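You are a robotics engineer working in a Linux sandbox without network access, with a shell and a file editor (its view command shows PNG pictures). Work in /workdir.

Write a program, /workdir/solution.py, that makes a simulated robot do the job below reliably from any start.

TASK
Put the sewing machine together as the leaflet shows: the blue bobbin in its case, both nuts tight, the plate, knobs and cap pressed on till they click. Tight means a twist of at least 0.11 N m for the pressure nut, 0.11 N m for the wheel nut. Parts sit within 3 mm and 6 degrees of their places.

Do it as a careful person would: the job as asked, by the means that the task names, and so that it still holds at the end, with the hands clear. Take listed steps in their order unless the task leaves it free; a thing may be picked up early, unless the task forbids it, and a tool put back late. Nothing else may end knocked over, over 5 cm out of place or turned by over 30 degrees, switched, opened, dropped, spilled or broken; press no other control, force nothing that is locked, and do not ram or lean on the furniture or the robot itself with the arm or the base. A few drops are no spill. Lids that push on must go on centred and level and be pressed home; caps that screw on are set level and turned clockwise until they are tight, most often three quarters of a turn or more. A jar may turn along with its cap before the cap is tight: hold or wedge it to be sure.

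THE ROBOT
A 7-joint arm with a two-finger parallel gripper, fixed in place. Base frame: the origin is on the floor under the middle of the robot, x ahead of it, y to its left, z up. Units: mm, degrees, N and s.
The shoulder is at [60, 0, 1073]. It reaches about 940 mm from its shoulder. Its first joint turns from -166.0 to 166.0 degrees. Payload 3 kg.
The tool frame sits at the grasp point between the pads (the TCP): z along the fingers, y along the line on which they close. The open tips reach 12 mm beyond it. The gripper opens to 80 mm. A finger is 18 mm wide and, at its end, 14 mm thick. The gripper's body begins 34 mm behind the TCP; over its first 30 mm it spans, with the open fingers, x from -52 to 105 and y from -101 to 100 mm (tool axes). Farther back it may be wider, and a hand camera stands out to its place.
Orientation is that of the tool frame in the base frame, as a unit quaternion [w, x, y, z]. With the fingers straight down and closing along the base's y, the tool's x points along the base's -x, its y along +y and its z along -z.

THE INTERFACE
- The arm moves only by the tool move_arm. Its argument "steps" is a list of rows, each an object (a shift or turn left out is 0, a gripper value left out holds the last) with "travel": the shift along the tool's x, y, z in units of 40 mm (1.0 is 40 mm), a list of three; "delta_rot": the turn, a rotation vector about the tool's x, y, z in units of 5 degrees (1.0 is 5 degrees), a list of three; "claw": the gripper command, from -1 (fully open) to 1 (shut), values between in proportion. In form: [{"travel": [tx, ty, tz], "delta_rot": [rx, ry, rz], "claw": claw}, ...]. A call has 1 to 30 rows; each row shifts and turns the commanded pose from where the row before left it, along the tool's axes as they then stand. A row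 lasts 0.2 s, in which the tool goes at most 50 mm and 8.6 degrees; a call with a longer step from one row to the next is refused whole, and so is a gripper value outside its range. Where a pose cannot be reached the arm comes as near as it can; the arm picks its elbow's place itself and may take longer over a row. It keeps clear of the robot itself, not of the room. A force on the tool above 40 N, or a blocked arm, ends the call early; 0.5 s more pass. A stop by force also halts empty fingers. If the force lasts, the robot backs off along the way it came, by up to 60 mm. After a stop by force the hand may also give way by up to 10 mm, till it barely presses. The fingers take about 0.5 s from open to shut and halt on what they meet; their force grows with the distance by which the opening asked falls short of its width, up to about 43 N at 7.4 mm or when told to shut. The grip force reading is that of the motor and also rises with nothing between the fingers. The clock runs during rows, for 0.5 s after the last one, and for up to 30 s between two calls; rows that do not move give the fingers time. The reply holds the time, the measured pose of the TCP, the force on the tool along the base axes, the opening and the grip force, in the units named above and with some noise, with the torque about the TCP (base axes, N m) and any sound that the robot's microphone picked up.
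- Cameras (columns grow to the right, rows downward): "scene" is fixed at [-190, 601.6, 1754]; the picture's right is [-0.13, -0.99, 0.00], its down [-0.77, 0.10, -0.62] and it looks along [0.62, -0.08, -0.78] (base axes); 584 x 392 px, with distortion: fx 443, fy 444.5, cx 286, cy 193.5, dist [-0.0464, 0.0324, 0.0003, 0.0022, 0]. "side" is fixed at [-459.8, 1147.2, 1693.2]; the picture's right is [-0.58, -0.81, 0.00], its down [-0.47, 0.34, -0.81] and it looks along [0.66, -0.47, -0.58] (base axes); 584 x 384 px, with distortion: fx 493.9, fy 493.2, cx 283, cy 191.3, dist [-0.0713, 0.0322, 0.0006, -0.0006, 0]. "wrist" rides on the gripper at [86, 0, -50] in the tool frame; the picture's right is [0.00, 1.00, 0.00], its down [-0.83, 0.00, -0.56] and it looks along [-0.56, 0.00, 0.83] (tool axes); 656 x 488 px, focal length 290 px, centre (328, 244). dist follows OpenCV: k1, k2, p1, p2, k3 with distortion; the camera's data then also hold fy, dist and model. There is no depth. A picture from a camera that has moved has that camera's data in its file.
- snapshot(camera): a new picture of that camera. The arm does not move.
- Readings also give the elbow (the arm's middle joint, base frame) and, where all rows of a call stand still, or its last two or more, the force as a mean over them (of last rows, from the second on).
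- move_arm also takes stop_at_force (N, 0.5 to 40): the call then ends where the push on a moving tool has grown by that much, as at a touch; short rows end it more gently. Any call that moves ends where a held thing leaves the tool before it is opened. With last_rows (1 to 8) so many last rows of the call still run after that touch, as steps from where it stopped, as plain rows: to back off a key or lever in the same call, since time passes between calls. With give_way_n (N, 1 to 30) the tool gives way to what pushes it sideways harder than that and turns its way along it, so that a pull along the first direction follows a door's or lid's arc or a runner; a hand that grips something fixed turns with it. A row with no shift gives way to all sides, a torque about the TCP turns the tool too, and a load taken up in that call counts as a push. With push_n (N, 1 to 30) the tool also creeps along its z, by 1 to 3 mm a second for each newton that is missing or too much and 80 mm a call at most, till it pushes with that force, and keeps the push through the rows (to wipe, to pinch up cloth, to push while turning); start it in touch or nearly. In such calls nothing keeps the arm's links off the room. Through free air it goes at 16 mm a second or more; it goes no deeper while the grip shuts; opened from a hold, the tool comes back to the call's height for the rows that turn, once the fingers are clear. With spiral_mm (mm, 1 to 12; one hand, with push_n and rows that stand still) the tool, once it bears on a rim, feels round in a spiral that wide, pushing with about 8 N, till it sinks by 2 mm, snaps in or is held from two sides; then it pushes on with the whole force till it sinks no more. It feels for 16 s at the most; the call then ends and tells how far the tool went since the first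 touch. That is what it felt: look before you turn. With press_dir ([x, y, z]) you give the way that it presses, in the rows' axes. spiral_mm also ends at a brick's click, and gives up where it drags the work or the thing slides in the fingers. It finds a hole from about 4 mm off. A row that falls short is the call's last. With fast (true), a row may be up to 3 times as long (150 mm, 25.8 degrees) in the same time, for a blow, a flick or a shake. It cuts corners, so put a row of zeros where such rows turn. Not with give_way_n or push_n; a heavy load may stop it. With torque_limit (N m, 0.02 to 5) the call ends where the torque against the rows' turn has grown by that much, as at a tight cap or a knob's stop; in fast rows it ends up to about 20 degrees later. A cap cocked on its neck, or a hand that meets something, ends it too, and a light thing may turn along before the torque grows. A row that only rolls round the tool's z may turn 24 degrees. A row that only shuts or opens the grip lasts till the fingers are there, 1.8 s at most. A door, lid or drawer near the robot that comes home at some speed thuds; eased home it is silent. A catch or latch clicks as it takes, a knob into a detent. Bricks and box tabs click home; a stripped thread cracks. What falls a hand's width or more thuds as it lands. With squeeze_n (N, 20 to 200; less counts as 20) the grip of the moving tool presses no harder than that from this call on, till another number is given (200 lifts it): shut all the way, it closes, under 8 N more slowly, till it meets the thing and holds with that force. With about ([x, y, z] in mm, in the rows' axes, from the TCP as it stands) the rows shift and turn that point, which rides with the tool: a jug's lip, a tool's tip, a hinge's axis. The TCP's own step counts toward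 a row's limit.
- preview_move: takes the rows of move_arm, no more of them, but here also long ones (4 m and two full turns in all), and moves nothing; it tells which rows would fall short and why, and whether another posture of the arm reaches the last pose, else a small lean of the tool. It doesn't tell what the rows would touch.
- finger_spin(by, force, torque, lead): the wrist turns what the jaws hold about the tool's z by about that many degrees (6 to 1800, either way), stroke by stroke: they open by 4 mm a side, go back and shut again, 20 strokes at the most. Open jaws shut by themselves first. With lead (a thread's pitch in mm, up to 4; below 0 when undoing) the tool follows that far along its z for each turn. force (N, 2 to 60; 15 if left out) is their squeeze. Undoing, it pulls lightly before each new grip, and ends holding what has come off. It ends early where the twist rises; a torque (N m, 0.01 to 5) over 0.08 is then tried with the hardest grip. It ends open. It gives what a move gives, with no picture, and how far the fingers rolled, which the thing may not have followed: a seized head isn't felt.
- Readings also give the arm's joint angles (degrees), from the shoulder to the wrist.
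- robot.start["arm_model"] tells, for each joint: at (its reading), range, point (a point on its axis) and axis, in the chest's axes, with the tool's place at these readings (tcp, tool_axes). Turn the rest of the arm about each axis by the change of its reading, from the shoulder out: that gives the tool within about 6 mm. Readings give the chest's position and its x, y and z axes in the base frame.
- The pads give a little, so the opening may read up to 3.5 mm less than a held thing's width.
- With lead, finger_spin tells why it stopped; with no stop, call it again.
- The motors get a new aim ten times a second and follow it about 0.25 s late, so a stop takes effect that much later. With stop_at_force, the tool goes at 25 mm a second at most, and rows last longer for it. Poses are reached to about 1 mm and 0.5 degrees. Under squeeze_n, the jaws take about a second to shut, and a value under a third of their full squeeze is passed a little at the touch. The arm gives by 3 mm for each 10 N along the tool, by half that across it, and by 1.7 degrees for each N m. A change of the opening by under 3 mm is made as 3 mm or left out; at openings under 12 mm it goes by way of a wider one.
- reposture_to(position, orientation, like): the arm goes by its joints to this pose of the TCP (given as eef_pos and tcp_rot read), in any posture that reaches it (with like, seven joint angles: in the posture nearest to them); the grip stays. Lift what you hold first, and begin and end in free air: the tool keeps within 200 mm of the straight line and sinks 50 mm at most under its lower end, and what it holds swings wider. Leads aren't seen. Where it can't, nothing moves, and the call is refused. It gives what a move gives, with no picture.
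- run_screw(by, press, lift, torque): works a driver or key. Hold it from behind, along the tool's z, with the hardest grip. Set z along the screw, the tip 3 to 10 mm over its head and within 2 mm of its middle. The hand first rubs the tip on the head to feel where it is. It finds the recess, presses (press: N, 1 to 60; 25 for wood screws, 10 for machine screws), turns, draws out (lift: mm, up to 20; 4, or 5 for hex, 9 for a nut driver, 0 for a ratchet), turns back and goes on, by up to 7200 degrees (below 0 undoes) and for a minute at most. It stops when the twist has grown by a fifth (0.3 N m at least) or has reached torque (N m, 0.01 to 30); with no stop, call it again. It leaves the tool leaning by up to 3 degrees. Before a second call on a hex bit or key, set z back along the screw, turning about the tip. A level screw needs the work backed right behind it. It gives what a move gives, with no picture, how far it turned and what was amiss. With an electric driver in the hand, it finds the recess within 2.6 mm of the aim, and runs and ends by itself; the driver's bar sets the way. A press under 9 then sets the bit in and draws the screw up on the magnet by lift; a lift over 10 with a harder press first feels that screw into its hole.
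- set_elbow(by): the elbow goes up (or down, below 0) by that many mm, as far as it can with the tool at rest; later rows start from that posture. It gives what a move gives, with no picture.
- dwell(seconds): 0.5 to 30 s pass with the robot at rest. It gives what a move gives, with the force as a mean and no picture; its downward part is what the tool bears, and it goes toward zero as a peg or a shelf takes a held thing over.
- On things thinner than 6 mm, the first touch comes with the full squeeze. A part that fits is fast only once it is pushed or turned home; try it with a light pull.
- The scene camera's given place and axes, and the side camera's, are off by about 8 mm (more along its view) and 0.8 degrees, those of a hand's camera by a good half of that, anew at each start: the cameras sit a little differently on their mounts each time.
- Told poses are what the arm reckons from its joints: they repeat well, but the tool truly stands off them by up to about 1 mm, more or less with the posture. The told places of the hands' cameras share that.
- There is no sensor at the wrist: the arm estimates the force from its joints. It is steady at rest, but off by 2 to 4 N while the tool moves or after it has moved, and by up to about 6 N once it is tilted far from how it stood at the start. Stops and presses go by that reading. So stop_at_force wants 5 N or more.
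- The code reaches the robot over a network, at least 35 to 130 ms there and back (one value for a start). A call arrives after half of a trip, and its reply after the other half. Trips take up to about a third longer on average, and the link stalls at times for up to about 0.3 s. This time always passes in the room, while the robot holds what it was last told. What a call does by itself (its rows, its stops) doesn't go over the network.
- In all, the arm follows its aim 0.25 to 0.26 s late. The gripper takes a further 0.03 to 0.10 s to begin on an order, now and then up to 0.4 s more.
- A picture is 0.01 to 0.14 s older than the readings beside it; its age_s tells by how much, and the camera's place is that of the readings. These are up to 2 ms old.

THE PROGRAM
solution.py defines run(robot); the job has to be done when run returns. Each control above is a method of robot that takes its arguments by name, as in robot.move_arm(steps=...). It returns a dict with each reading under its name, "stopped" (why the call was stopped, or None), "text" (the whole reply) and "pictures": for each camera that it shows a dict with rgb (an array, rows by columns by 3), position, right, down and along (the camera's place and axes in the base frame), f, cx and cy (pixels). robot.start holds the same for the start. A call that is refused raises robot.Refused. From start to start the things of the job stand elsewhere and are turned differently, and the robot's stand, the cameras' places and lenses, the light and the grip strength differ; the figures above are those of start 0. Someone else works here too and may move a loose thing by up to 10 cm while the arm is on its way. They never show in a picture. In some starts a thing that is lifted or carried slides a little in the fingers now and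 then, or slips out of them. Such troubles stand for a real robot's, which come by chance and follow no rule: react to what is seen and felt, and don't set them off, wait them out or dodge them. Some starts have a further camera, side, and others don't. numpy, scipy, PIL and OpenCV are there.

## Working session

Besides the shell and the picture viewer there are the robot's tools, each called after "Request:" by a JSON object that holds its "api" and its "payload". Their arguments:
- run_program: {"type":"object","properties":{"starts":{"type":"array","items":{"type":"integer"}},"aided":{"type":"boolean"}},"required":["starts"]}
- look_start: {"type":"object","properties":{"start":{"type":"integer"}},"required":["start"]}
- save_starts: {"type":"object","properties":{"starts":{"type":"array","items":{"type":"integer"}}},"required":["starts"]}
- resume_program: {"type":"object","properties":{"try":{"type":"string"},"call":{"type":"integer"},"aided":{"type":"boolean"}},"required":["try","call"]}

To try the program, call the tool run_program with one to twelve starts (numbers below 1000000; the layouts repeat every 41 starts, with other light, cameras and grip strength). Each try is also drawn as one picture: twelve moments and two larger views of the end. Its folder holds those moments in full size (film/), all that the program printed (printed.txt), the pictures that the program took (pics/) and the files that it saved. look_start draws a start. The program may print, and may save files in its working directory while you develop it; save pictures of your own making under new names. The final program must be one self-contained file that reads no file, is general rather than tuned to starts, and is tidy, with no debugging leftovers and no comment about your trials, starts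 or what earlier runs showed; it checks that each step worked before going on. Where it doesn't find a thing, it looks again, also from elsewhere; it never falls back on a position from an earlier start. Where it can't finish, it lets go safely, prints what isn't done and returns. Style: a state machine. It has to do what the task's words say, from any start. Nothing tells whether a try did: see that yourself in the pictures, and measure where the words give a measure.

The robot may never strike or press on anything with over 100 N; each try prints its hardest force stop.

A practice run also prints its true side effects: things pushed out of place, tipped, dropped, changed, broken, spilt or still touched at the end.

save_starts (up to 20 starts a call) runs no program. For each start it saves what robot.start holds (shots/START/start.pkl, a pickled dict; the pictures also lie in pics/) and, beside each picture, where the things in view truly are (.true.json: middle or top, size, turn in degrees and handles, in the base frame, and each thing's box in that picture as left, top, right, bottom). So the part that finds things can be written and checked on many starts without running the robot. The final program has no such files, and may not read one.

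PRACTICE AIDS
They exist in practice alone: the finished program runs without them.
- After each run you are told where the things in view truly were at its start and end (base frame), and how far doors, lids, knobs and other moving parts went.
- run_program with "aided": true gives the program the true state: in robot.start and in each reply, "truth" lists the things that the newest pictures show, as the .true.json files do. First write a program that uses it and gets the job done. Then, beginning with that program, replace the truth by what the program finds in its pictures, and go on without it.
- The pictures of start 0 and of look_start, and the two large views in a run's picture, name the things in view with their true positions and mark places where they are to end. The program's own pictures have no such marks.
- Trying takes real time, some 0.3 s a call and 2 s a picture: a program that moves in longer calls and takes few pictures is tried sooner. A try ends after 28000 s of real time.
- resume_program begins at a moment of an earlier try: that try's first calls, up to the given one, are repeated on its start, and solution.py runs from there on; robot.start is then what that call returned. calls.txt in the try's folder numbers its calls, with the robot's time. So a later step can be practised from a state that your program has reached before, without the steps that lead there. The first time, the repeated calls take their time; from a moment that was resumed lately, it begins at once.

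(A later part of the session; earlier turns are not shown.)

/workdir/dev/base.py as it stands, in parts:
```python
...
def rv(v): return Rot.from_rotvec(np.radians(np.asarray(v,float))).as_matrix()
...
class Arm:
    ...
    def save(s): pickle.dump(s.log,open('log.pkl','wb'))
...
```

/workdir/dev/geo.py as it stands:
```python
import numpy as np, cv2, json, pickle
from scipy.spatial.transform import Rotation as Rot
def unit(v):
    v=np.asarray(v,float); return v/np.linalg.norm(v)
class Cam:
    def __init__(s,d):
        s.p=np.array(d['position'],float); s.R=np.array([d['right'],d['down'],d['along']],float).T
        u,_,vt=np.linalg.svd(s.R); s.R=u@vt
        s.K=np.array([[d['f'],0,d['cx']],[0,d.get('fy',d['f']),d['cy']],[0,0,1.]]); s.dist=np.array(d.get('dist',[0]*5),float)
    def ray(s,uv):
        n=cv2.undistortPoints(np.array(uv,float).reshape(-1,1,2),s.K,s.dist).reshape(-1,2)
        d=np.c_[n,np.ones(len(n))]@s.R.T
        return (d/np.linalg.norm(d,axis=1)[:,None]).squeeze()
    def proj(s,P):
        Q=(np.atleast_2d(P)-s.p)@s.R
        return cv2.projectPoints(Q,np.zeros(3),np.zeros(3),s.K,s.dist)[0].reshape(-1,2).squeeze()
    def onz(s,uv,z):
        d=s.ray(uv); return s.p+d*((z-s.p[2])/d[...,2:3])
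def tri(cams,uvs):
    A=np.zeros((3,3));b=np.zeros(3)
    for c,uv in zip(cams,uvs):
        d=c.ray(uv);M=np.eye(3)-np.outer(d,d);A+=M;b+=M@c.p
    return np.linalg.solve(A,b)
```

Request:
{"api": "run_program", "payload": {"starts": [24], "aided": true}}

```text
start 24: the program ran to its end; ended at 103 s after 85 calls; force stops 0; side effects: none; picture: runs/006_start24/film.png
truly, at the start (base frame, mm): bobbin case middle [119.0, 477.0, 738.0], turned -115.0 degrees; wound bobbin middle [275.0, 317.0, 736.0], turned 88.0 degrees; presser spring middle [296.0, 188.0, 740.0], turned 79.0 degrees; hand wheel middle [553.0, 122.0, 748.0], turned -140.0 degrees; thread reel middle [409.0, 96.0, 752.0], turned 155.0 degrees; empty bobbin middle [201.0, 654.0, 736.0], turned -79.0 degrees; cover plate middle [121.0, 624.0, 738.0], turned -159.0 degrees; pressure nut middle [320.0, 235.0, 737.0], turned 108.0 degrees; tension knob middle [257.0, 251.0, 740.0], turned -166.0 degrees; stitch knob middle [678.0, 308.0, 741.0], turned 118.0 degrees; wheel nut middle [569.0, -7.0, 738.0], turned 54.0 degrees; reel cap middle [675.0, 189.0, 737.0], turned -156.0 degrees; sewing machine middle [403.0, 410.0, 872.0], turned -45.0 degrees
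truly, at the end (base frame, mm): bobbin case middle [119.0, 477.0, 738.0], turned -115.0 degrees; wound bobbin middle [275.0, 317.0, 736.0], turned 88.0 degrees; presser spring middle [296.0, 188.0, 740.0], turned 79.0 degrees; hand wheel middle [553.0, 122.0, 748.0], turned -140.0 degrees; thread reel middle [409.0, 96.0, 752.0], turned 155.0 degrees; empty bobbin middle [201.0, 654.0, 736.0], turned -79.0 degrees; cover plate middle [121.0, 624.0, 738.0], turned -159.0 degrees; pressure nut middle [320.0, 235.0, 737.0], turned 108.0 degrees; tension knob middle [257.0, 251.0, 740.0], turned -166.0 degrees; stitch knob middle [678.0, 308.0, 741.0], turned 118.0 degrees; wheel nut middle [569.0, -7.0, 738.0], turned 54.0 degrees; reel cap middle [675.0, 189.0, 737.0], turned -156.0 degrees; sewing machine middle [403.0, 410.0, 872.0], turned -45.0 degrees
None [59.3, 20.2, 14.5, 123.1, -17.5, 38.4, 101.8] [-0.8, -2.0, 0.9] t 25.8
goto [175. 473. 917.] err 1.4 0.3 None [59.1, 2.0, 17.9, 144.8, -30.6, 26.6, 78.4] [0.1, 0.6, 0.0] t 28.9
skip well [(-190, 15, 45), -205, 50, 190]
goto [239. 434. 976.] err 1.2 0.4 None [55.5, -8.4, 15.8, 145.8, -28.6, 36.9, 88.8] [0.8, -0.3, -1.7] t 31.4
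goto [264. 377. 962.] err 0.9 0.4 None [56.4, -15.7, 1.2, 163.0, -34.4, 8.7, 45.3] [1.0, -0.3, -0.7] t 34.3
goto [302. 311. 977.] err 0.6 0.1 None [81.8, -30.3, -40.8, 168.7, -22.7, 13.9, -12.5] [0.3, -1.0, 0.3] t 37.0
goto [347. 274. 953.] err 0.5 0.3 None [38.5, -19.9, 4.4, 165.1, -34.7, 18.6, 64.2] [0.5, -0.1, 0.9] t 40.8
goto [395. 232. 932.] err 0.8 0.3 None [62.2, -14.9, -37.5, 168.0, -28.2, -0.3, 6.6] [-0.8, 2.1, -1.1] t 43.5
goto [452. 207. 946.] err 0.5 0.1 None [95.9, -31.7, -78.7, 152.9, -25.8, 27.8, -46.0] [-0.4, 1.0, -0.8] t 46.4
goto [ 498.  222. 1044.] err 0.6 0.2 None [76.0, -23.7, -51.3, 145.8, -21.4, 31.2, -4.3] [-0.5, -0.5, -1.6] t 49.4
goto [ 541.  235. 1026.] err 0.3 0.3 None [111.0, -32.5, -85.4, 129.7, -17.6, 47.2, -59.3] [0.1, -1.3, -0.1] t 52.7
goto [ 561.  252. 1030.] err 0.2 0.4 None [129.1, -40.4, -95.1, 113.4, -26.6, 68.4, -90.4] [-0.2, -2.1, -0.9] t 55.6
goto [ 535.  273. 1054.] err 0.5 0.3 None [146.3, -15.3, -111.0, 111.3, -16.3, 73.3, -2.9] [1.0, 1.6, -0.6] t 60.2
goto [ 452.  303. 1066.] err 1.2 0.5 None [156.1, 32.8, -121.1, 141.9, 47.9, 43.4, -41.5] [2.1, 0.2, -1.3] t 62.9
goto [ 492.  308. 1072.] err 0.9 0.2 None [139.5, 10.7, -109.9, 122.5, 23.8, 62.4, -97.1] [0.0, -0.6, -0.7] t 66.8
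goto [ 455.  344. 1100.] err 0.3 0.4 None [127.3, 48.8, -105.3, 117.1, 46.3, 82.1, 32.7] [0.5, 0.6, -1.7] t 72.8
goto [ 382.  361. 1082.] err 9.5 8.2 None [129.0, 98.3, -119.8, 135.7, 88.2, 103.8, -40.4] [1.6, -0.1, -0.2] t 77.7
goto [ 430.  367. 1100.] err 0.7 0.1 None [121.2, 70.3, -111.9, 116.5, 67.6, 102.1, -115.4] [0.0, 0.6, -2.0] t 81.8
goto [ 389.  409. 1100.] err 0.7 0.5 None [127.2, 81.1, -114.4, 115.6, 67.3, 102.1, 30.7] [-0.9, 0.5, -0.9] t 87.5
goto [ 319.  436. 1076.] err 45.6 41.1 None [129.1, 98.8, -120.8, 124.0, 82.3, 107.9, 1.4] [-1.4, 1.6, -2.0] t 90.7
goto [ 329.  484. 1082.] err 0.4 0.4 None [129.4, 88.5, -114.5, 107.1, 70.1, 108.1, 61.2] [1.2, -0.4, -2.3] t 94.1
goto [ 360.  440. 1110.] err 1.0 0.5 None [129.4, 73.1, -112.5, 111.8, 66.4, 104.0, -103.6] [-0.6, -0.6, -1.5] t 100.5
goto [ 360.  440. 1210.] err 1.2 0.2 None [125.3, 65.9, -118.7, 99.4, 60.6, 112.0, -100.6] [0.3, 0.1, -2.3] t 102.8
```

```bash
cd /workdir; head -20 runs/006_start24/printed.txt; cat > dev/mont.py <<'EOF'
import pickle,sys
from PIL import Image, ImageDraw
def mont(ims,cols,scale=1,labels=None,out='/tmp/a.png'):
    ims=[Image.fromarray(i) if not isinstance(i,Image.Image) else i for i in ims]
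    W=int(max(i.size[0] for i in ims)*scale);H=int(max(i.size[1] for i in ims)*scale)
    M=Image.new('RGB',(W*cols,H*((len(ims)+cols-1)//cols))); D=ImageDraw.Draw(M)
    for k,i in enumerate(ims):
        M.paste(i.resize((int(i.size[0]*scale),int(i.size[1]*scale)),Image.BICUBIC),((k%cols)*W,(k//cols)*H))
        if labels: D.text(((k%cols)*W+3,(k//cols)*H+3),str(labels[k]),fill=(255,255,0))
    M.save(out)
EOF
python3 -c "
exec(open('dev/base.py').read())
import sys; sys.path.insert(0,'dev')
from mont import *
np.set_printoptions(suppress=True,precision=2)
L=pickle.load(open('runs/006_start24/log.pkl','rb'))
for k,l in enumerate(L):
    c=l['pic'];Rc=np.array([c['right'],c['down'],c['along']]).T
    print(k,l['name'],l['p'],c['position'],l['R'].T@(c['position']-l['p']),Rot.from_matrix(CAM_R.T@l['R'].T@Rc).as_rotvec(degrees=True))
ids=[2,5,6,7,8,9,10,11,12]
mont([L[i]['pic']['rgb'][::-1,::-1] for i in ids],3,1,ids)
ids=list(range(13,25))
mont([L[i]['pic']['rgb'][::-1,::-1] for i in ids],3,1,ids,'/tmp/b.png')
"
```

```text
goto [ 354.  361. 1207.] err 0.9 0.4 None [62.7, -4.7, -12.2, 101.3, 1.1, 102.1, 5.8] [-1.0, 0.9, -0.2] t 2.0
goto [ 251.  451. 1140.] err 1.1 0.4 None [63.4, -12.0, 2.0, 121.6, 5.0, 71.5, 78.6] [-0.7, -0.1, 0.3] t 6.7
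goto [ 470.  267. 1140.] err 0.9 0.2 None [65.7, -14.0, -28.5, 121.7, -11.3, 71.8, -73.6] [-0.6, 0.7, -1.5] t 13.4
goto [ 229.  236. 1086.] err 0.5 0.2 None [54.8, -58.2, 0.7, 165.6, -1.7, 61.7, 10.9] [-0.8, -0.4, -0.4] t 17.3
goto [ 357.  456. 1188.] err 1.8 0.3 None [40.1, -5.3, 9.8, 109.0, 20.7, 75.5, 90.1] [1.1, -1.1, -0.5] t 22.1
solution.py:74: RuntimeWarning: divide by zero encountered in scalar divide
  e*=min(1,100/np.linalg.norm(e))
skip over [(0, 0, 50), 0, 75, 500]
skip well [(-175, 0, 45), -180, 56, 160]
goto [228. 542. 880.] err 1.4 0.1 None [59.3, 20.2, 14.5, 123.1, -17.5, 38.4, 101.8] [-0.8, -2.0, 0.9] t 25.8
goto [175. 473. 917.] err 1.4 0.3 None [59.1, 2.0, 17.9, 144.8, -30.6, 26.6, 78.4] [0.1, 0.6, 0.0] t 28.9
skip well [(-190, 15, 45), -205, 50, 190]
goto [239. 434. 976.] err 1.2 0.4 None [55.5, -8.4, 15.8, 145.8, -28.6, 36.9, 88.8] [0.8, -0.3, -1.7] t 31.4
goto [264. 377. 962.] err 0.9 0.4 None [56.4, -15.7, 1.2, 163.0, -34.4, 8.7, 45.3] [1.0, -0.3, -0.7] t 34.3
goto [302. 311. 977.] err 0.6 0.1 None [81.8, -30.3, -40.8, 168.7, -22.7, 13.9, -12.5] [0.3, -1.0, 0.3] t 37.0
goto [347. 274. 953.] err 0.5 0.3 None [38.5, -19.9, 4.4, 165.1, -34.7, 18.6, 64.2] [0.5, -0.1, 0.9] t 40.8
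goto [395. 232. 932.] err 0.8 0.3 None [62.2, -14.9, -37.5, 168.0, -28.2, -0.3, 6.6] [-0.8, 2.1, -1.1] t 43.5
goto [452. 207. 946.] err 0.5 0.1 None [95.9, -31.7, -78.7, 152.9, -25.8, 27.8, -46.0] [-0.4, 1.0, -0.8] t 46.4
goto [ 498.  222. 1044.] err 0.6 0.2 None [76.0, -23.7, -51.3, 145.8, -21.4, 31.2, -4.3] [-0.5, -0.5, -1.6] t 49.4
goto [ 541.  235. 1026.] err 0.3 0.3 None [111.0, -32.5, -85.4, 129.7, -17.6, 47.2, -59.3] [0.1, -1.3, -0.1] t 52.7
0 over_early [ 353.7  359.8 1207.1] [ 307.8  312.8 1283.1] [ 86.72  -0.8  -50.7 ] [0.03 0.09 0.04]
1 over_early [ 353.7  360.2 1206.9] [ 307.4  313.4 1282.9] [ 86.94  -0.75 -50.51] [-0.06  0.13  0.1 ]
2 over [ 353.7  360.1 1206.9] [ 307.4  313.4 1282.9] [ 86.87  -0.68 -50.53] [-0.06  0.13  0.1 ]
3 over_early [ 250.3  450.2 1140.5] [ 171.2  470.9 1197.7] [ 85.86  -0.72 -50.83] [0.12 0.14 0.05]
4 over_early [ 249.8  450.7 1140.2] [ 171.   470.8 1197.4] [ 85.54  -0.8  -50.67] [0.05 0.05 0.06]
5 over [ 249.8  450.7 1140.2] [ 171.   470.8 1197.4] [ 85.54  -0.8  -50.67] [0.05 0.04 0.06]
6 over [ 470.   266.2 1139.9] [ 505.   190.8 1197.1] [ 87.15  -0.07 -50.86] [-0.17  0.02  0.04]
7 over [ 229.5  236.8 1086.2] [ 163.5  169.1 1120. ] [ 86.44  -0.84 -51.08] [-0.02  0.07  0.1 ]
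8 over [ 358.4  454.2 1187.9] [ 312.7  499.6 1264.2] [ 85.88  -0.74 -50.94] [0.06 0.08 0.01]
9 well [227.7 543.1 880.1] [140.1 565.6 921.8] [ 85.88  -0.84 -50.42] [-0.06 -0.03  0.08]
10 well [175.  472.2 916.1] [ 87.2 430.3 941.4] [ 86.68  -0.9  -50.9 ] [-0.09  0.06  0.18]
11 head [239.3 434.1 976.4] [141.1 424.5 992.9] [ 86.18  -1.03 -50.78] [0.06 0.05 0.05]
12 head [263.6 376.9 962.7] [193.4 305.6 970.3] [ 86.6   -0.62 -50.7 ] [-0.07 -0.04  0.07]
13 head [302.1 311.3 977.3] [276.2 214.3 985.5] [ 86.8   -0.72 -51.11] [-0.07  0.03  0.07]
14 col [346.9 273.9 953.4] [249.6 255.3 967.2] [ 86.07  -0.89 -50.95] [0.03 0.09 0.1 ]
15 col [394.6 232.  932.7] [324.2 160.8 941. ] [ 86.57  -0.37 -50.99] [-0.01 -0.1   0.13]
16 col [452.3 207.1 945.9] [443.5 108.1 962.3] [ 87.02  -0.17 -50.75] [-0.15 -0.03  0.13]
17 shaft [ 498.5  222.5 1043.5] [ 428.6  152.1 1060.2] [ 86.76  -0.22 -50.92] [-0.02 -0.01  0.19]
18 shaft [ 540.6  234.7 1026.3] [ 549.1  135.7 1043.4] [ 86.96  -0.1  -51.03] [-0.16  0.04  0.08]
19 shaft [ 561.   251.8 1029.8] [ 630.   182.7 1054.9] [ 87.12   0.29 -50.76] [-0.19 -0.02 -0.06]
20 shaft [ 535.   273.3 1054.6] [ 480.9  217.8 1118.6] [ 86.79  -0.8  -50.69] [-0.06  0.1   0.08]
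21 wind [ 451.9  302.6 1065.7] [ 382.4  231.9 1082.1] [ 86.64  -0.76 -50.89] [-0.04  0.03  0.11]
22 wind [ 491.6  309.1 1072.4] [ 531.5  222.9 1105.9] [ 86.9   -0.04 -50.93] [-0.21  0.02 -0.03]
23 wind [ 455.5  344.1 1100.1] [ 376.9  380.  1149.4] [ 85.54  -0.84 -50.79] [0.07 0.04 0.18]
24 reel [ 391.3  358.8 1084.4] [ 314.   298.3 1104.7] [ 86.57  -0.93 -50.52] [-0.06  0.01  0.02]
25 reel [ 430.   367.  1099.3] [ 468.3  283.8 1141.1] [ 86.74   0.12 -51.12] [-0.16  0.03  0.  ]
26 reel [ 388.2  408.7 1099.8] [ 305.5  445.9 1140.9] [ 85.59  -0.66 -50.86] [0.11 0.07 0.08]
27 pres [ 358.5  420.7 1090.4] [ 264.1  410.7 1121.1] [ 86.07  -1.07 -50.45] [0.04 0.09 0.07]
28 pres [ 328.9  483.7 1082. ] [ 262.1  549.2 1115.2] [ 85.41  -0.43 -50.59] [ 0.08 -0.04 -0.01]
29 pres [ 360.3  440.5 1110. ] [ 397.2  360.2 1158.8] [ 87.37   0.64 -50.56] [-0.18 -0.04  0.07]
```

View /tmp/a.png

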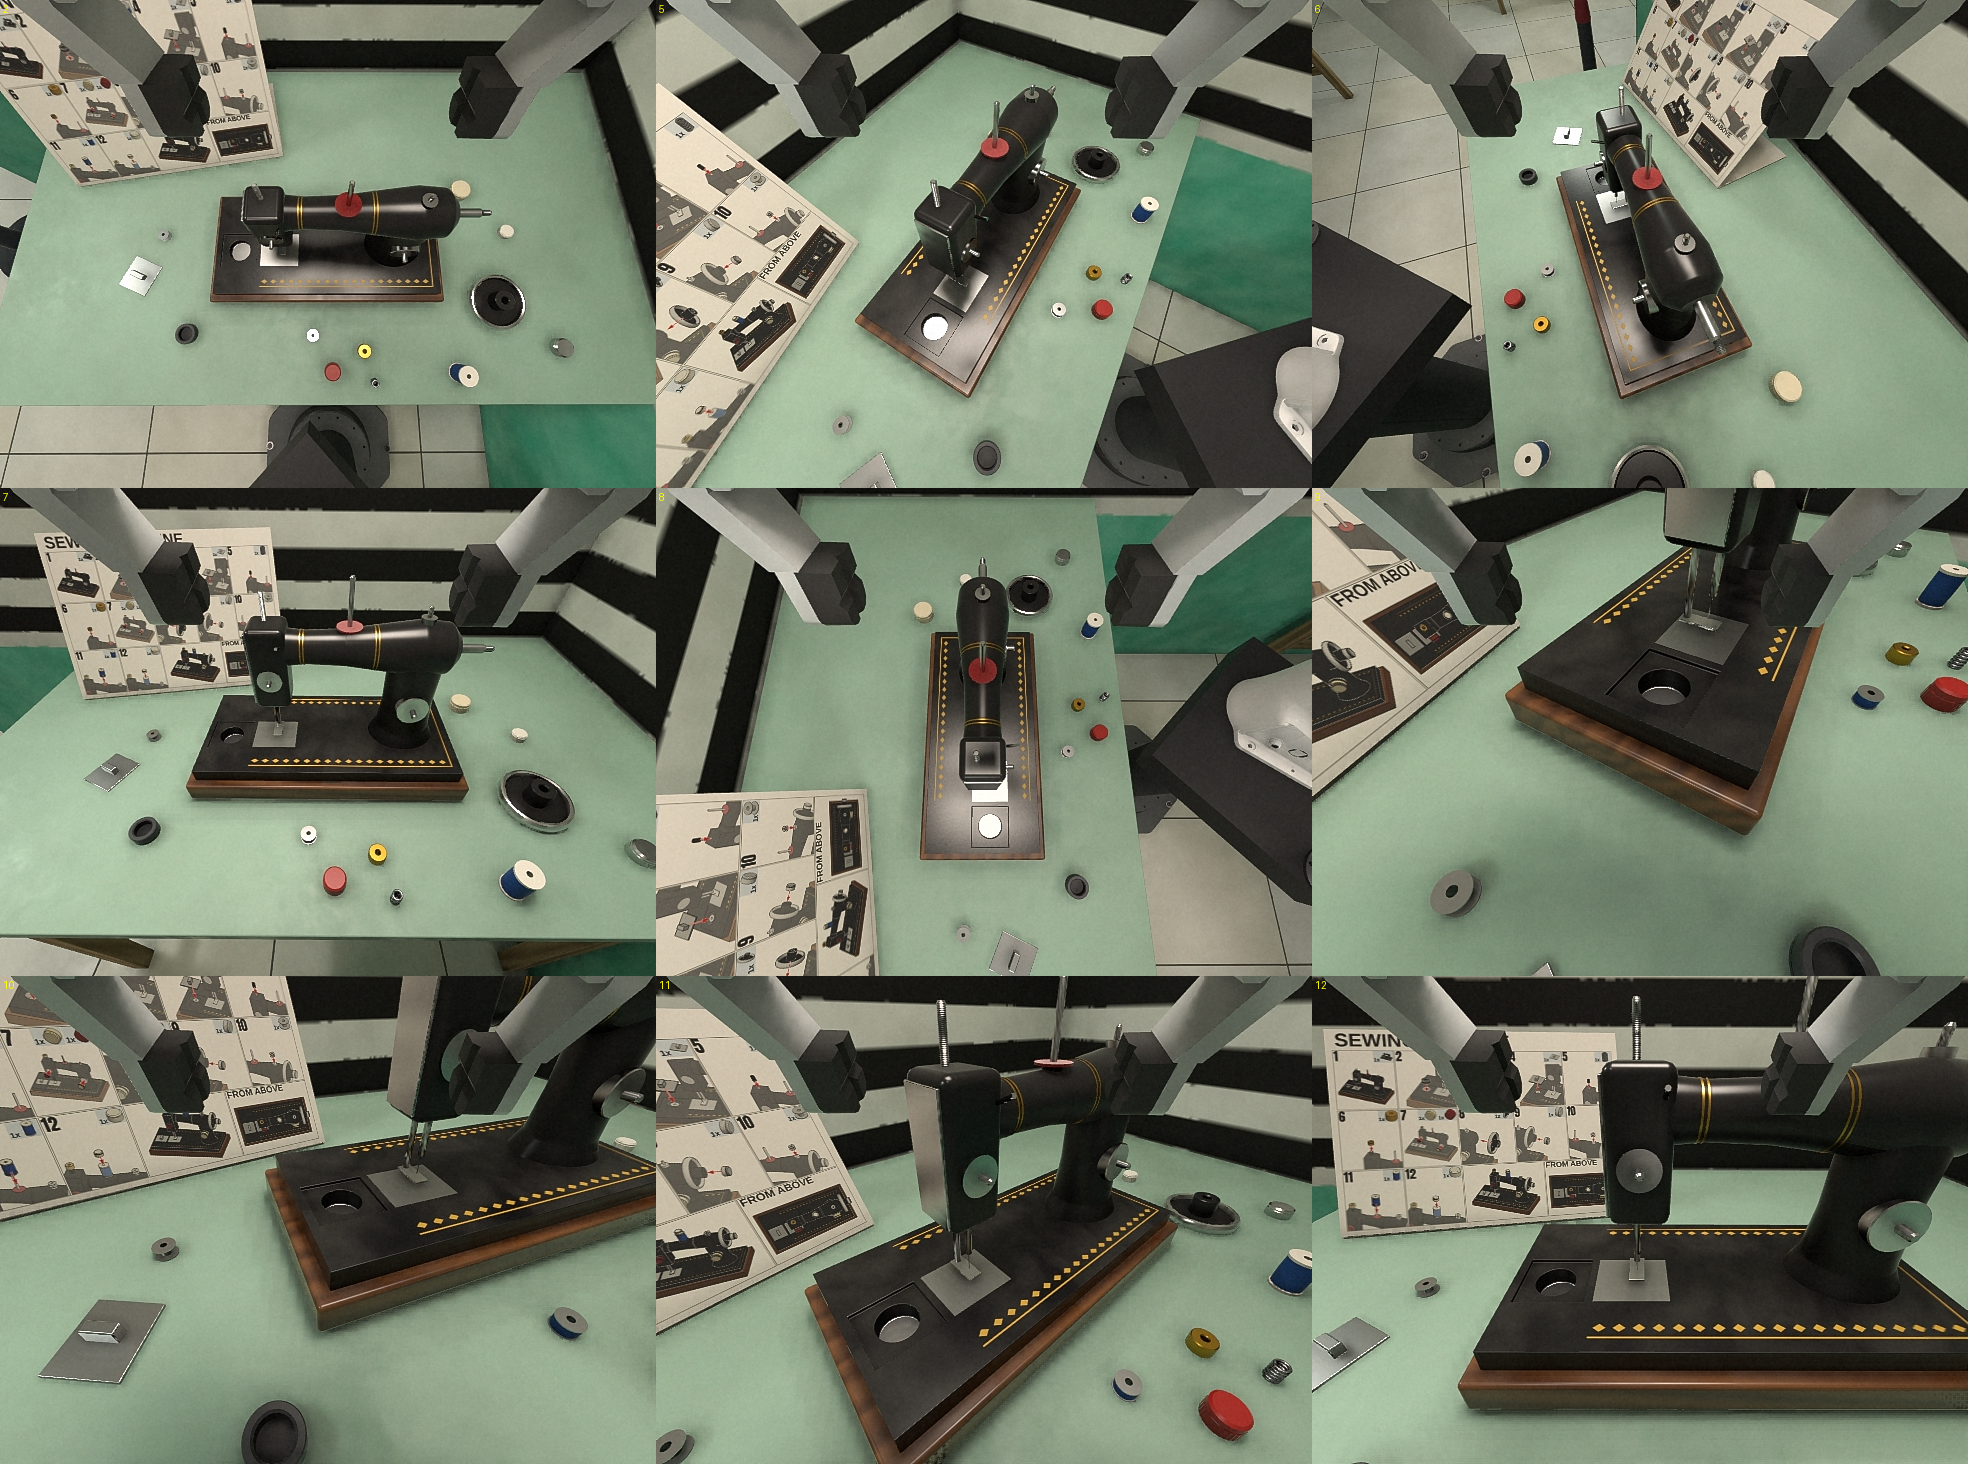

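View /tmp/b.png

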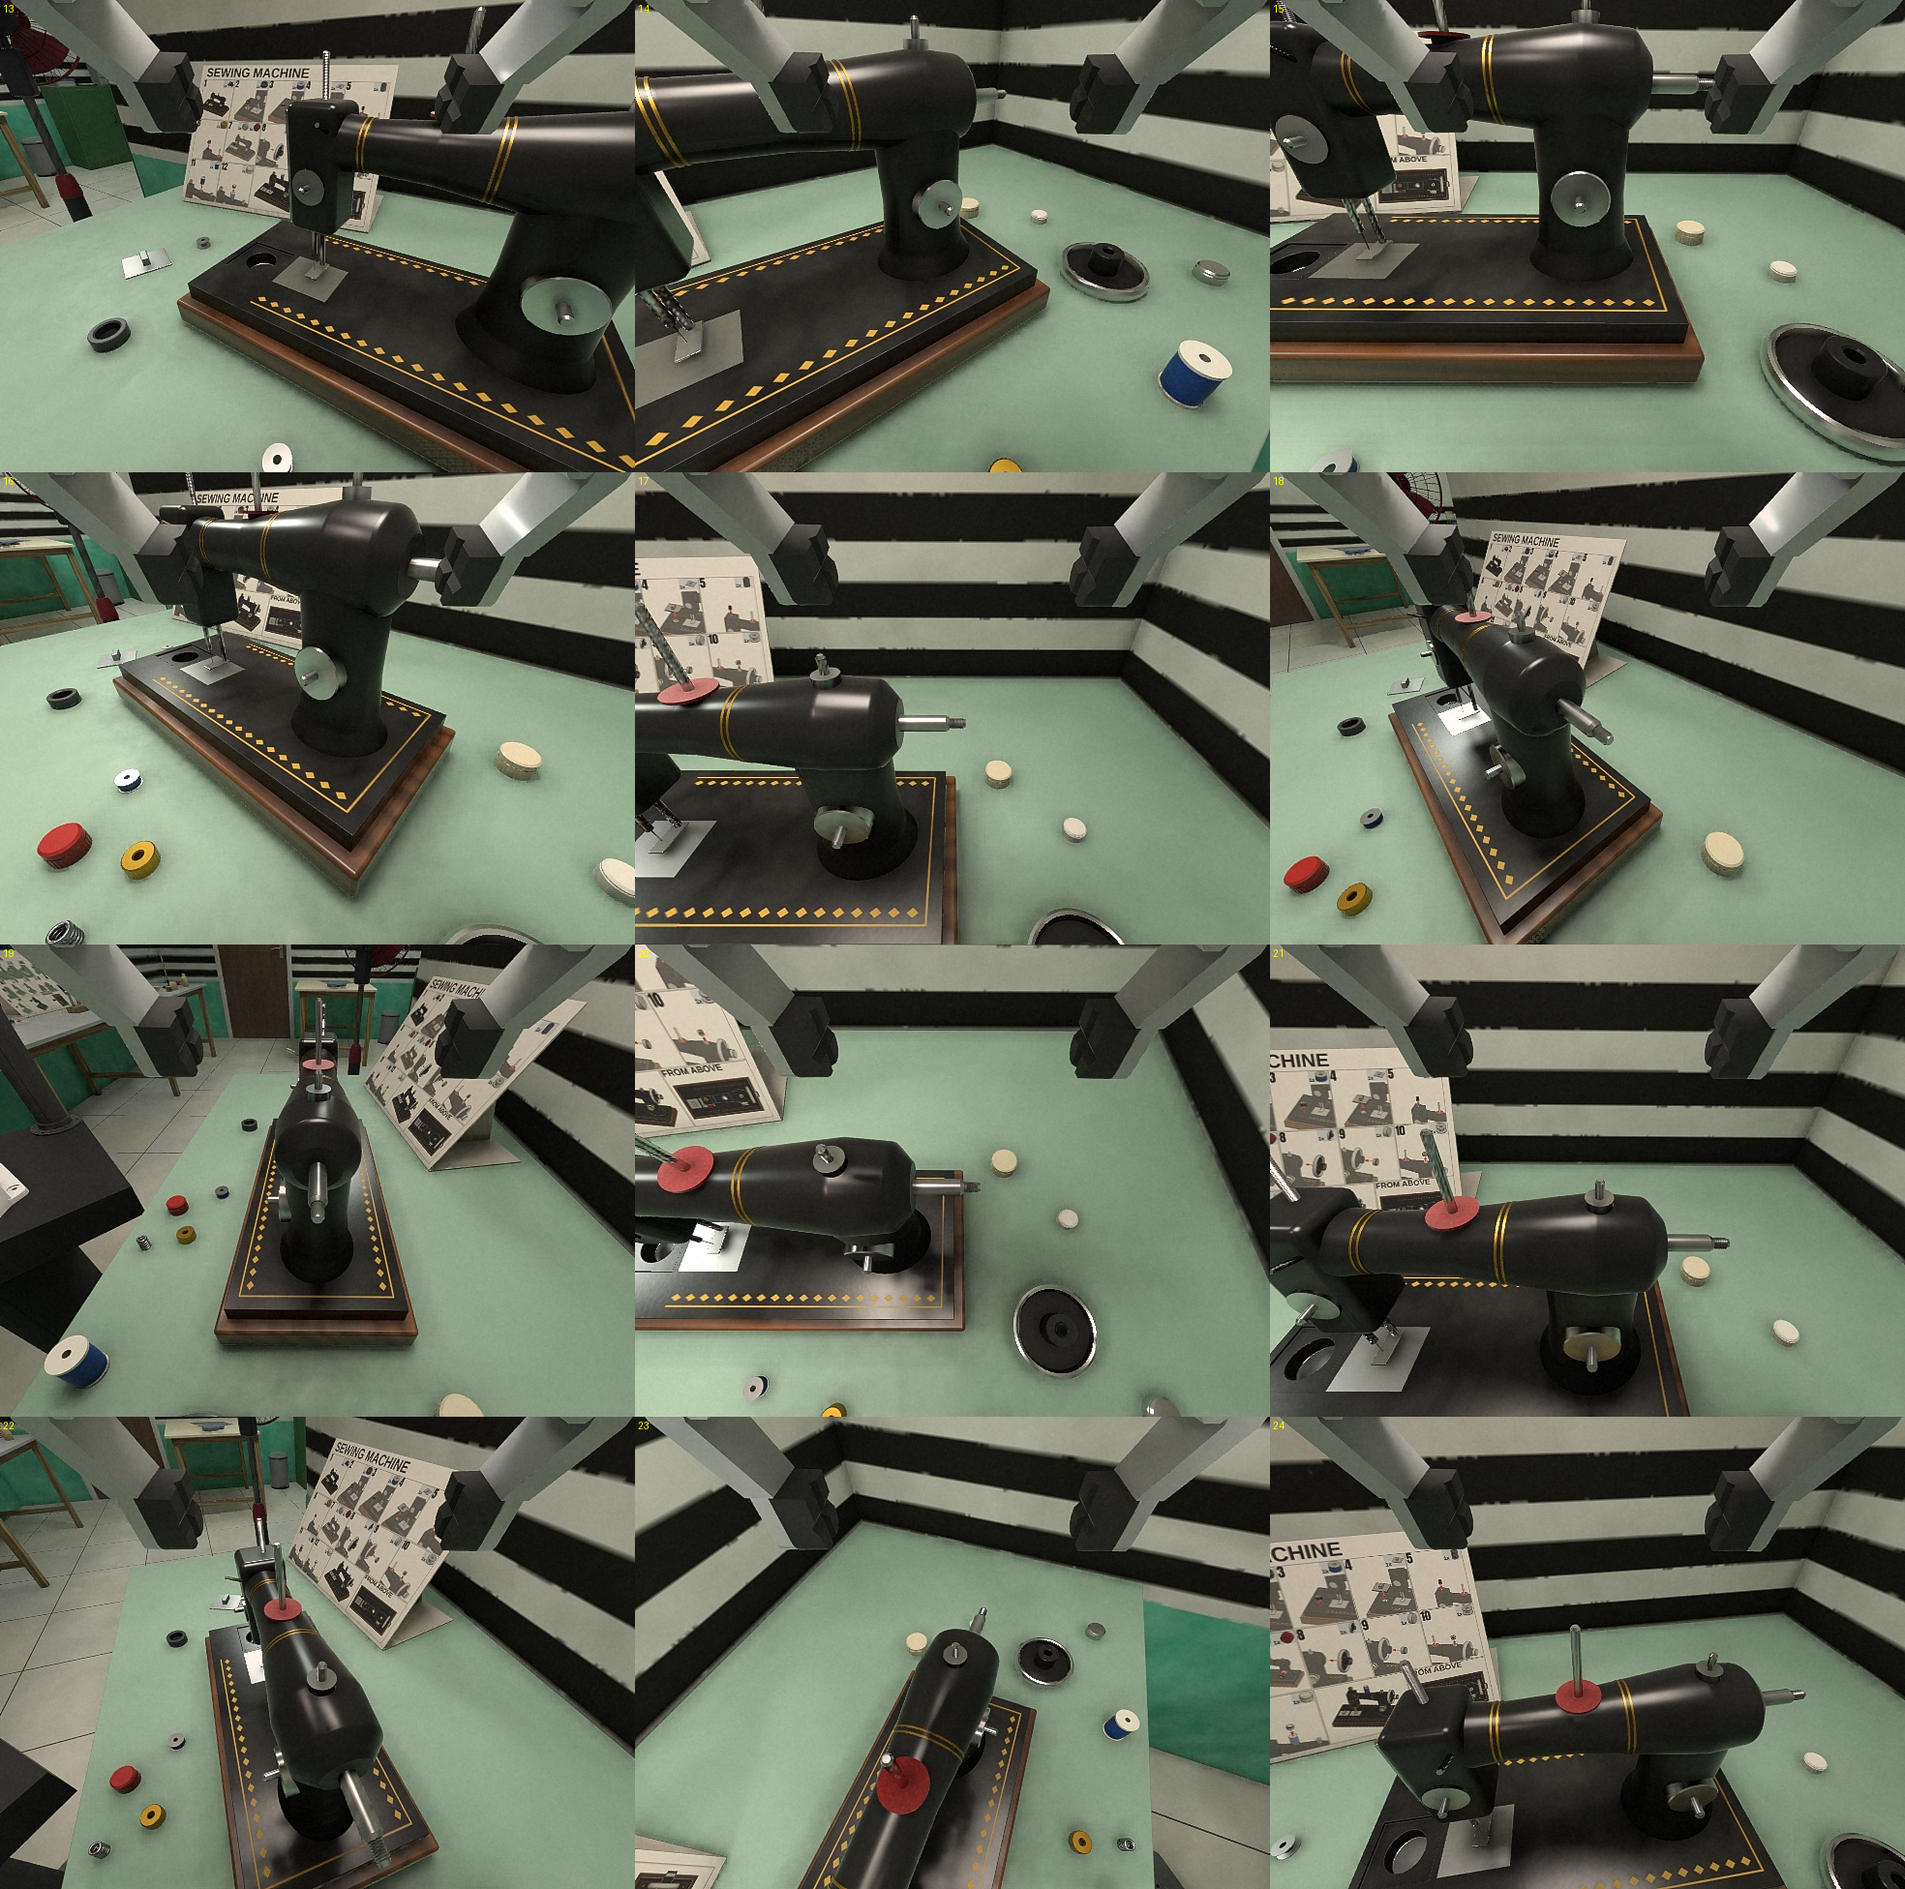

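```bash
cd /workdir; cat > dev/ba0.py <<'EOF'
exec(open('dev/base.py').read())
import sys; sys.path.insert(0,'dev')
from mont import *
from geo import Cam,tri
np.set_printoptions(suppress=True,precision=2,linewidth=170)
L=pickle.load(open('runs/006_start24/log.pkl','rb'))
Rm=rv([0,0,-45]); c=np.array([403,410,730.])
def rect(l,z,x0=-230,x1=230,y0=-110,y1=110,s=2):
    cam=Cam(l['pic']); X,Y=np.meshgrid(np.arange(x0,x1,1/s),np.arange(y1,y0,-1/s))
    P=np.stack([X,Y,0*X+z],-1).reshape(-1,3)@Rm.T+c
    uv=cam.proj(P).reshape(*X.shape,2).astype(np.float32)
    return cv2.remap(l['pic']['rgb'],uv[...,0],uv[...,1],cv2.INTER_CUBIC)
if __name__=='__main__':
    ids=[2,5,6,7,8,11,13,19]
    mont([rect(L[i],45) for i in ids],2,1,ids)
EOF
python3 dev/ba0.py
```

```text
(no output)
```

View /tmp/a.png

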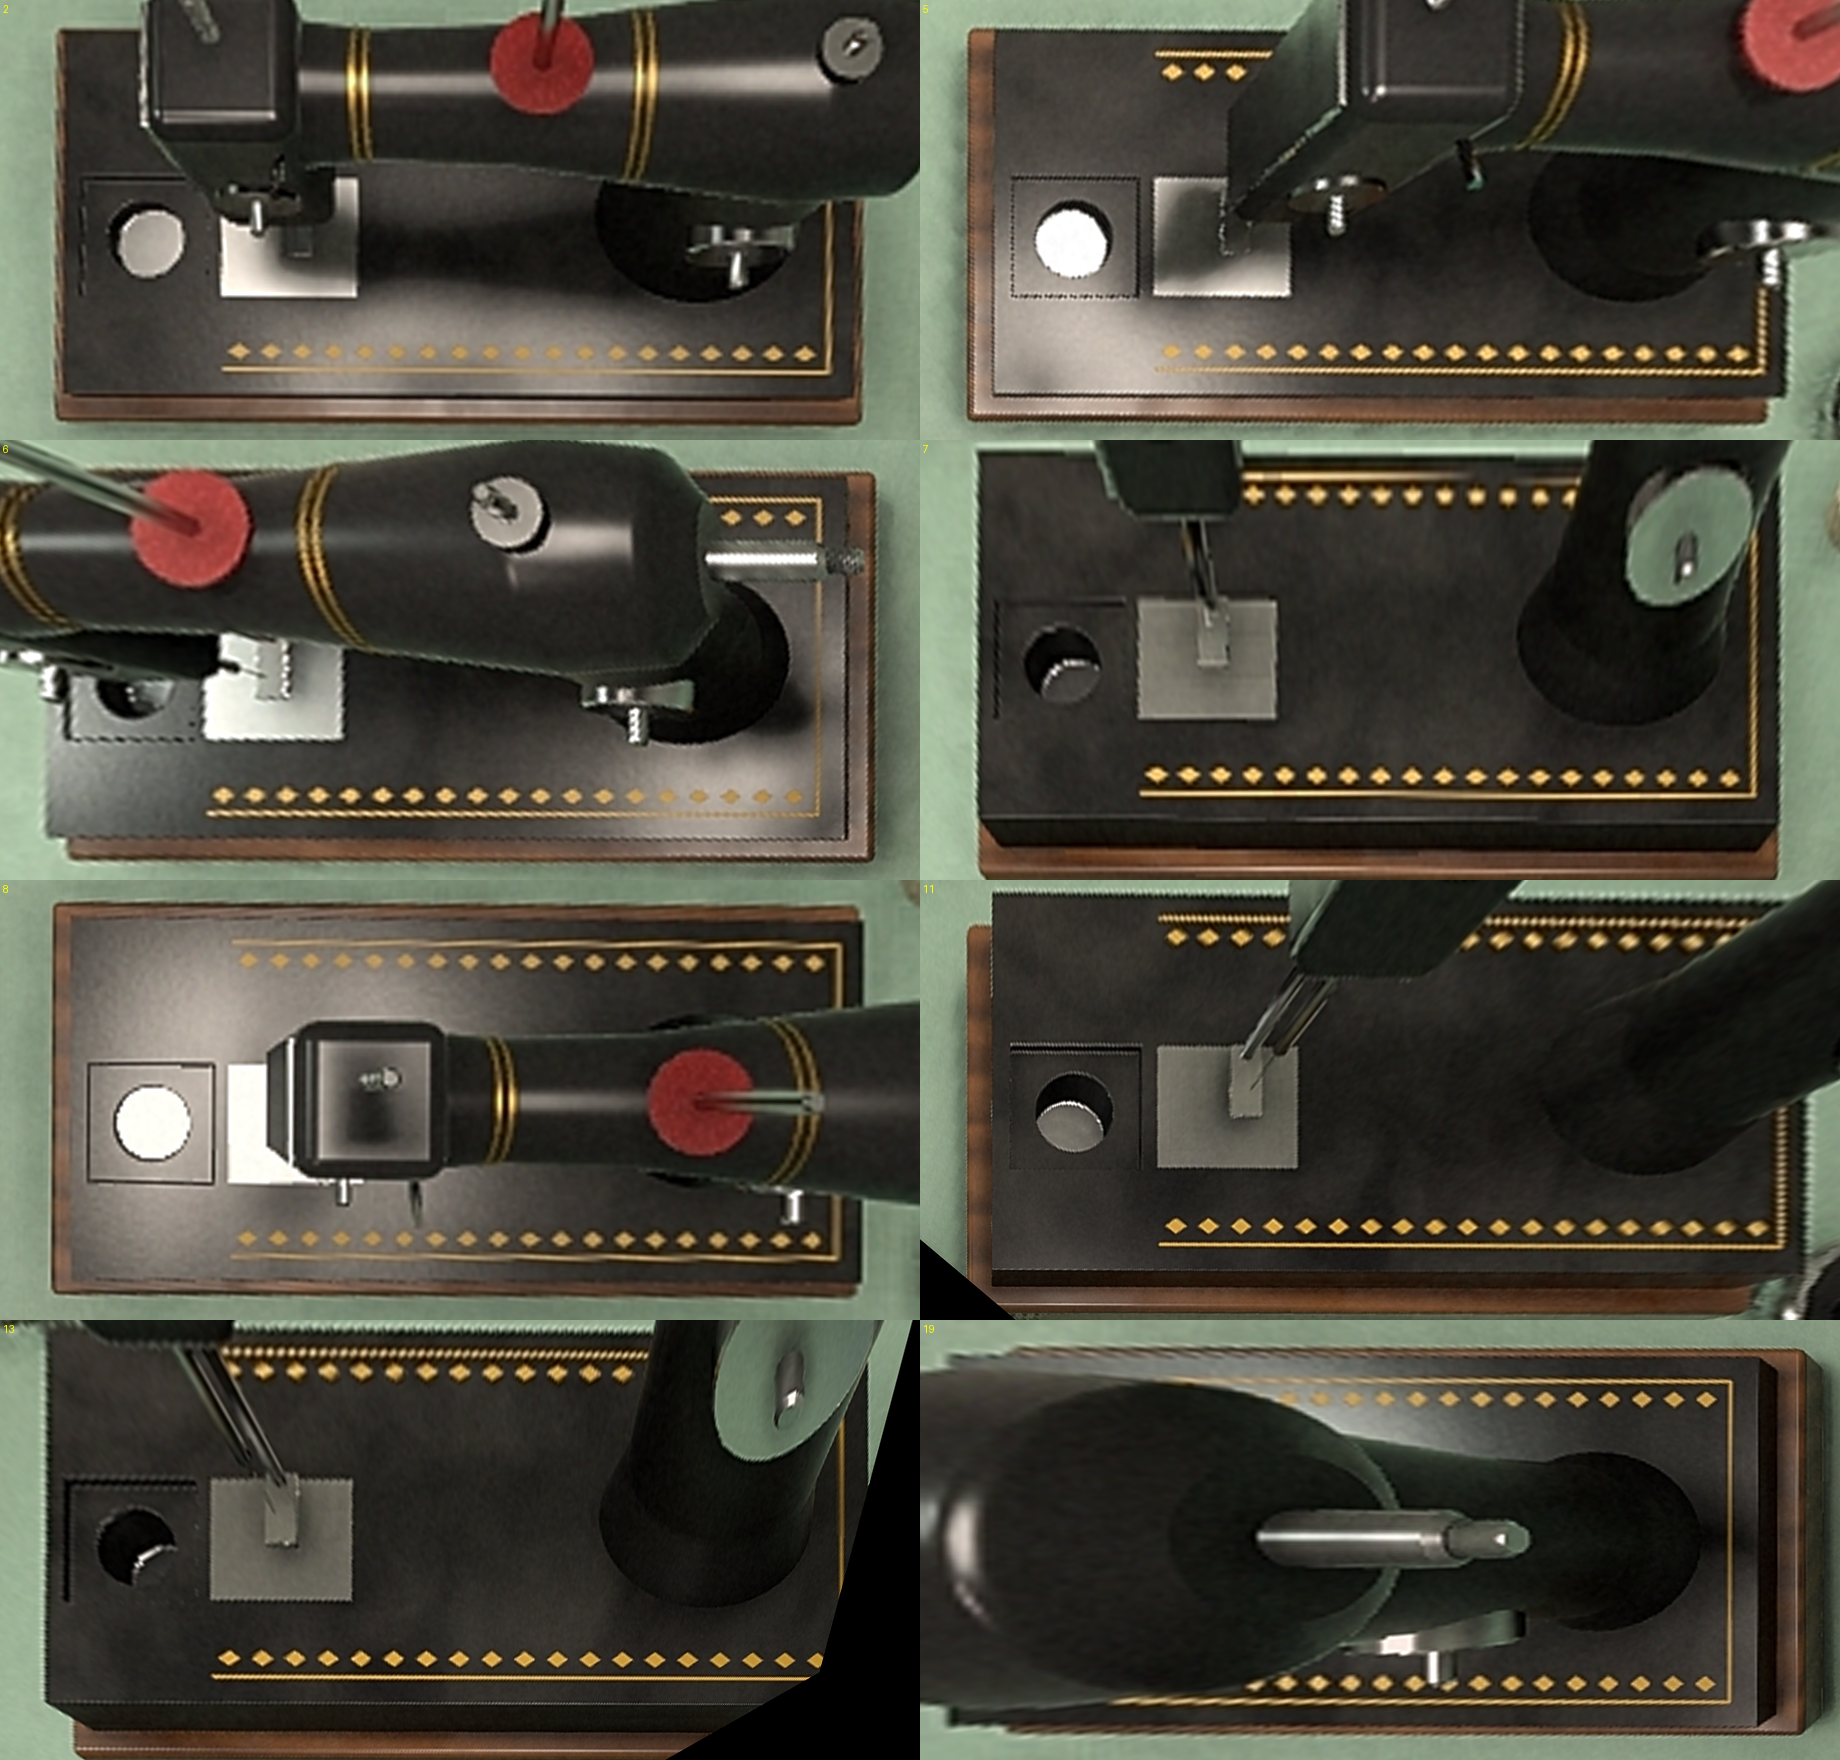

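```bash
cd /workdir; cat > dev/ba1.py <<'EOF'
exec(open('dev/ba0.py').read().split("if __name__")[0])
from scipy.optimize import least_squares
ids=[2,5]+list(range(6,30))
def campose(l,h,src):
    pic=l['pic']; Rc=Cam(pic).R
    if src=='cam': p=np.array(pic['position'])
    else: p=l['p']+Rc@CAM_R.T@np.array([86.4,0,-50.8])
    return p+Rc@h[:3],Rc@rv(h[3:6])
def proj(P,p,R,f=290.1,cx=328,cy=244,k=0):
    Q=(P-p)@R; n=Q[...,:2]/Q[...,2:]; n=n*(1+k*(n**2).sum(-1,keepdims=True)); return n*f+[cx,cy]
g=np.arange(-7,7.01,.5); GX,GY=np.meshgrid(g,g)
def grid(m): return np.array([[m[0]+m[1]*i,s*m[2],m[3]] for s in(-1,1) for i in range(19)])
def world(P,mp): return P@rv([mp[3],mp[4],-45+mp[2]]).T+c+[mp[0],mp[1],0]
def detect(l,h,m,mp,S,src):
    p,R=campose(l,h,src); im=l['pic']['rgb'].astype(np.float32); y=im[...,0]-im[...,2]
    out=[]
    for k,P in enumerate(grid(m)):
        gx=np.arange(-7-S,7.01+S,.5); gy=np.arange(-6-S,6.01+S,.5); X,Y=np.meshgrid(gx,gy)
        uv=proj(world(np.stack([X,Y,0*X],-1)+P,mp),p,R).astype(np.float32)
        if uv.min()<0 or uv[...,0].max()>655 or uv[...,1].max()>487: continue
        pa=cv2.remap(y,uv[...,0],uv[...,1],cv2.INTER_CUBIC)
        tx,ty=np.meshgrid(np.arange(-7,7.01,.5),np.arange(-6,6.01,.5))
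        T=cv2.GaussianBlur((np.abs(tx)/5.5+np.abs(ty)/4<1).astype(np.float32),(0,0),1.6)
        r=cv2.matchTemplate(pa,T,cv2.TM_CCOEFF_NORMED); j,i=np.unravel_index(r.argmax(),r.shape)
        if r[j,i]<0.8 or i in(0,r.shape[1]-1) or j in (0,r.shape[0]-1): continue
        sub=lambda a,b,c_:(a-c_)/(2*(a-2*b+c_))
        d=np.array([(i+sub(*r[j,i-1:i+2]))*.5-S,(j+sub(*r[j-1:j+2,i]))*.5-S,0])
        out.append((k,proj(world(P+d,mp),p,R),r[j,i]))
    return out
def solve(src,free_int=True,tilt=False):
    h=np.zeros(6); m=np.array([-107,15.5,68,50.]); mp=np.zeros(5); it=np.array([290.1,328,244,0])
    for S in (6,4,2,2):
        obs={i:detect(L[i],h,m,mp,S,src) for i in ids}; obs={i:o for i,o in obs.items() if len(o)>2}
        def res(x,flat=True):
            h=x[:6]; mm=np.r_[m[0],x[6:9]]; mp=x[9:14]*[1,1,1,tilt,tilt]; G=world(grid(mm),mp); it=x[14:] if free_int else [290.1,328,244,0]
            r={i:proj(G[[o[0] for o in ob]],*campose(L[i],h,src),*it)-np.array([o[1] for o in ob]) for i,ob in obs.items()}
            return np.concatenate(list(r.values())).ravel() if flat else r
        x=least_squares(res,np.r_[h,m[1:],mp,it],loss='soft_l1',f_scale=.3).x
        h=x[:6]; m=np.r_[m[0],x[6:9]]; mp=x[9:14]; it=x[14:]
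    print(src,'h',h,'m',m,'mp',mp,'int',it,'rms',np.sqrt((res(x)**2).mean()),np.median(np.abs(res(x))))
    return h,m,mp,it,res(x,False),obs
if __name__=='__main__':
  for src in('cam','tcp'):
    solve(src,False)
    solve(src,True,True)
    h,m,mp,it,r,obs=solve(src)
  for i in r: print(i,len(r[i]),r[i].mean(0),r[i].std(0))
EOF
python3 dev/ba1.py
```

```text
cam h [ 1.59 -1.93  6.   -0.11 -0.22 -0.33] m [-107.     15.2    67.04   55.53] mp [ 0.34 -0.76 -0.02  0.    0.  ] int [290.1 328.  244.    0. ] rms 0.1754748884165464 0.09924854667957561Traceback (most recent call last):
  File "/workdir/dev/ba1.py", line 45, in <module>
    solve(src,True,True)
    ~~~~~^^^^^^^^^^^^^^^
  File "/workdir/dev/ba1.py", line 38, in solve
    x=least_squares(res,np.r_[h,m[1:],mp,it],loss='soft_l1',f_scale=.3).x
      ~~~~~~~~~~~~~^^^^^^^^^^^^^^^^^^^^^^^^^^^^^^^^^^^^^^^^^^^^^^^^^^^^
    return func(*args, **kwargs)
    vector_fun = VectorFunction(
        fun_wrapped,
    ...<6 lines>...
        workers=workers
    )
    self._update_fun()
    ~~~~~~~~~~~~~~~~^^
    self.f = self.fun_wrapped(xp_copy(self.x))
             ~~~~~~~~~~~~~~~~^^^^^^^^^^^^^^^^^
    return np.atleast_1d(self.fun(x))
                         ~~~~~~~~^^^
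    return self.f(x, *self.args, **self.kwargs)
           ~~~~~~^^^^^^^^^^^^^^^^^^^^^^^^^^^^^^
  File "/workdir/dev/ba1.py", line 37, in res
    return np.concatenate(list(r.values())).ravel() if flat else r
           ~~~~~~~~~~~~~~^^^^^^^^^^^^^^^^^^
ValueError: need at least one array to concatenate
```

```bash
cd /workdir; sed -i 's/m=np.array(\[-107,15.5,68,50.\])/m=np.array([-107,15.2,67,55.])/; s/h=np.zeros(6); m=/h=np.array([1.6,-1.9,6,-.1,-.2,-.3]); m=/; s/for S in (6,4,2,2)/for S in (3,2,2)/' dev/ba1.py; python3 dev/ba1.py
```

```text
cam h [ 1.59 -1.93  6.   -0.11 -0.22 -0.33] m [-107.     15.2    67.04   55.53] mp [ 0.34 -0.76 -0.02  0.    0.  ] int [290.1 328.  244.    0. ] rms 0.17546107685864074 0.0990510774583413
cam h [ 1.45 -1.85  5.98 -0.07 -0.25 -0.32] m [-107.     15.2    67.08   55.56] mp [ 0.3  -0.76 -0.02 -0.01  0.06] int [290.06 327.74 243.81   0.  ] rms 0.16844208360280166 0.08850319213613034Traceback (most recent call last):
  File "/workdir/dev/ba1.py", line 46, in <module>
    h,m,mp,it,r,obs=solve(src)
                    ~~~~~^^^^^
  File "/workdir/dev/ba1.py", line 38, in solve
    x=least_squares(res,np.r_[h,m[1:],mp,it],loss='soft_l1',f_scale=.3).x
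      ~~~~~~~~~~~~~^^^^^^^^^^^^^^^^^^^^^^^^^^^^^^^^^^^^^^^^^^^^^^^^^^^^
    return func(*args, **kwargs)
    vector_fun = VectorFunction(
        fun_wrapped,
    ...<6 lines>...
        workers=workers
    )
    self._update_fun()
    ~~~~~~~~~~~~~~~~^^
    self.f = self.fun_wrapped(xp_copy(self.x))
             ~~~~~~~~~~~~~~~~^^^^^^^^^^^^^^^^^
    return np.atleast_1d(self.fun(x))
                         ~~~~~~~~^^^
    return self.f(x, *self.args, **self.kwargs)
           ~~~~~~^^^^^^^^^^^^^^^^^^^^^^^^^^^^^^
  File "/workdir/dev/ba1.py", line 37, in res
    return np.concatenate(list(r.values())).ravel() if flat else r
           ~~~~~~~~~~~~~~^^^^^^^^^^^^^^^^^^
ValueError: need at least one array to concatenate
```

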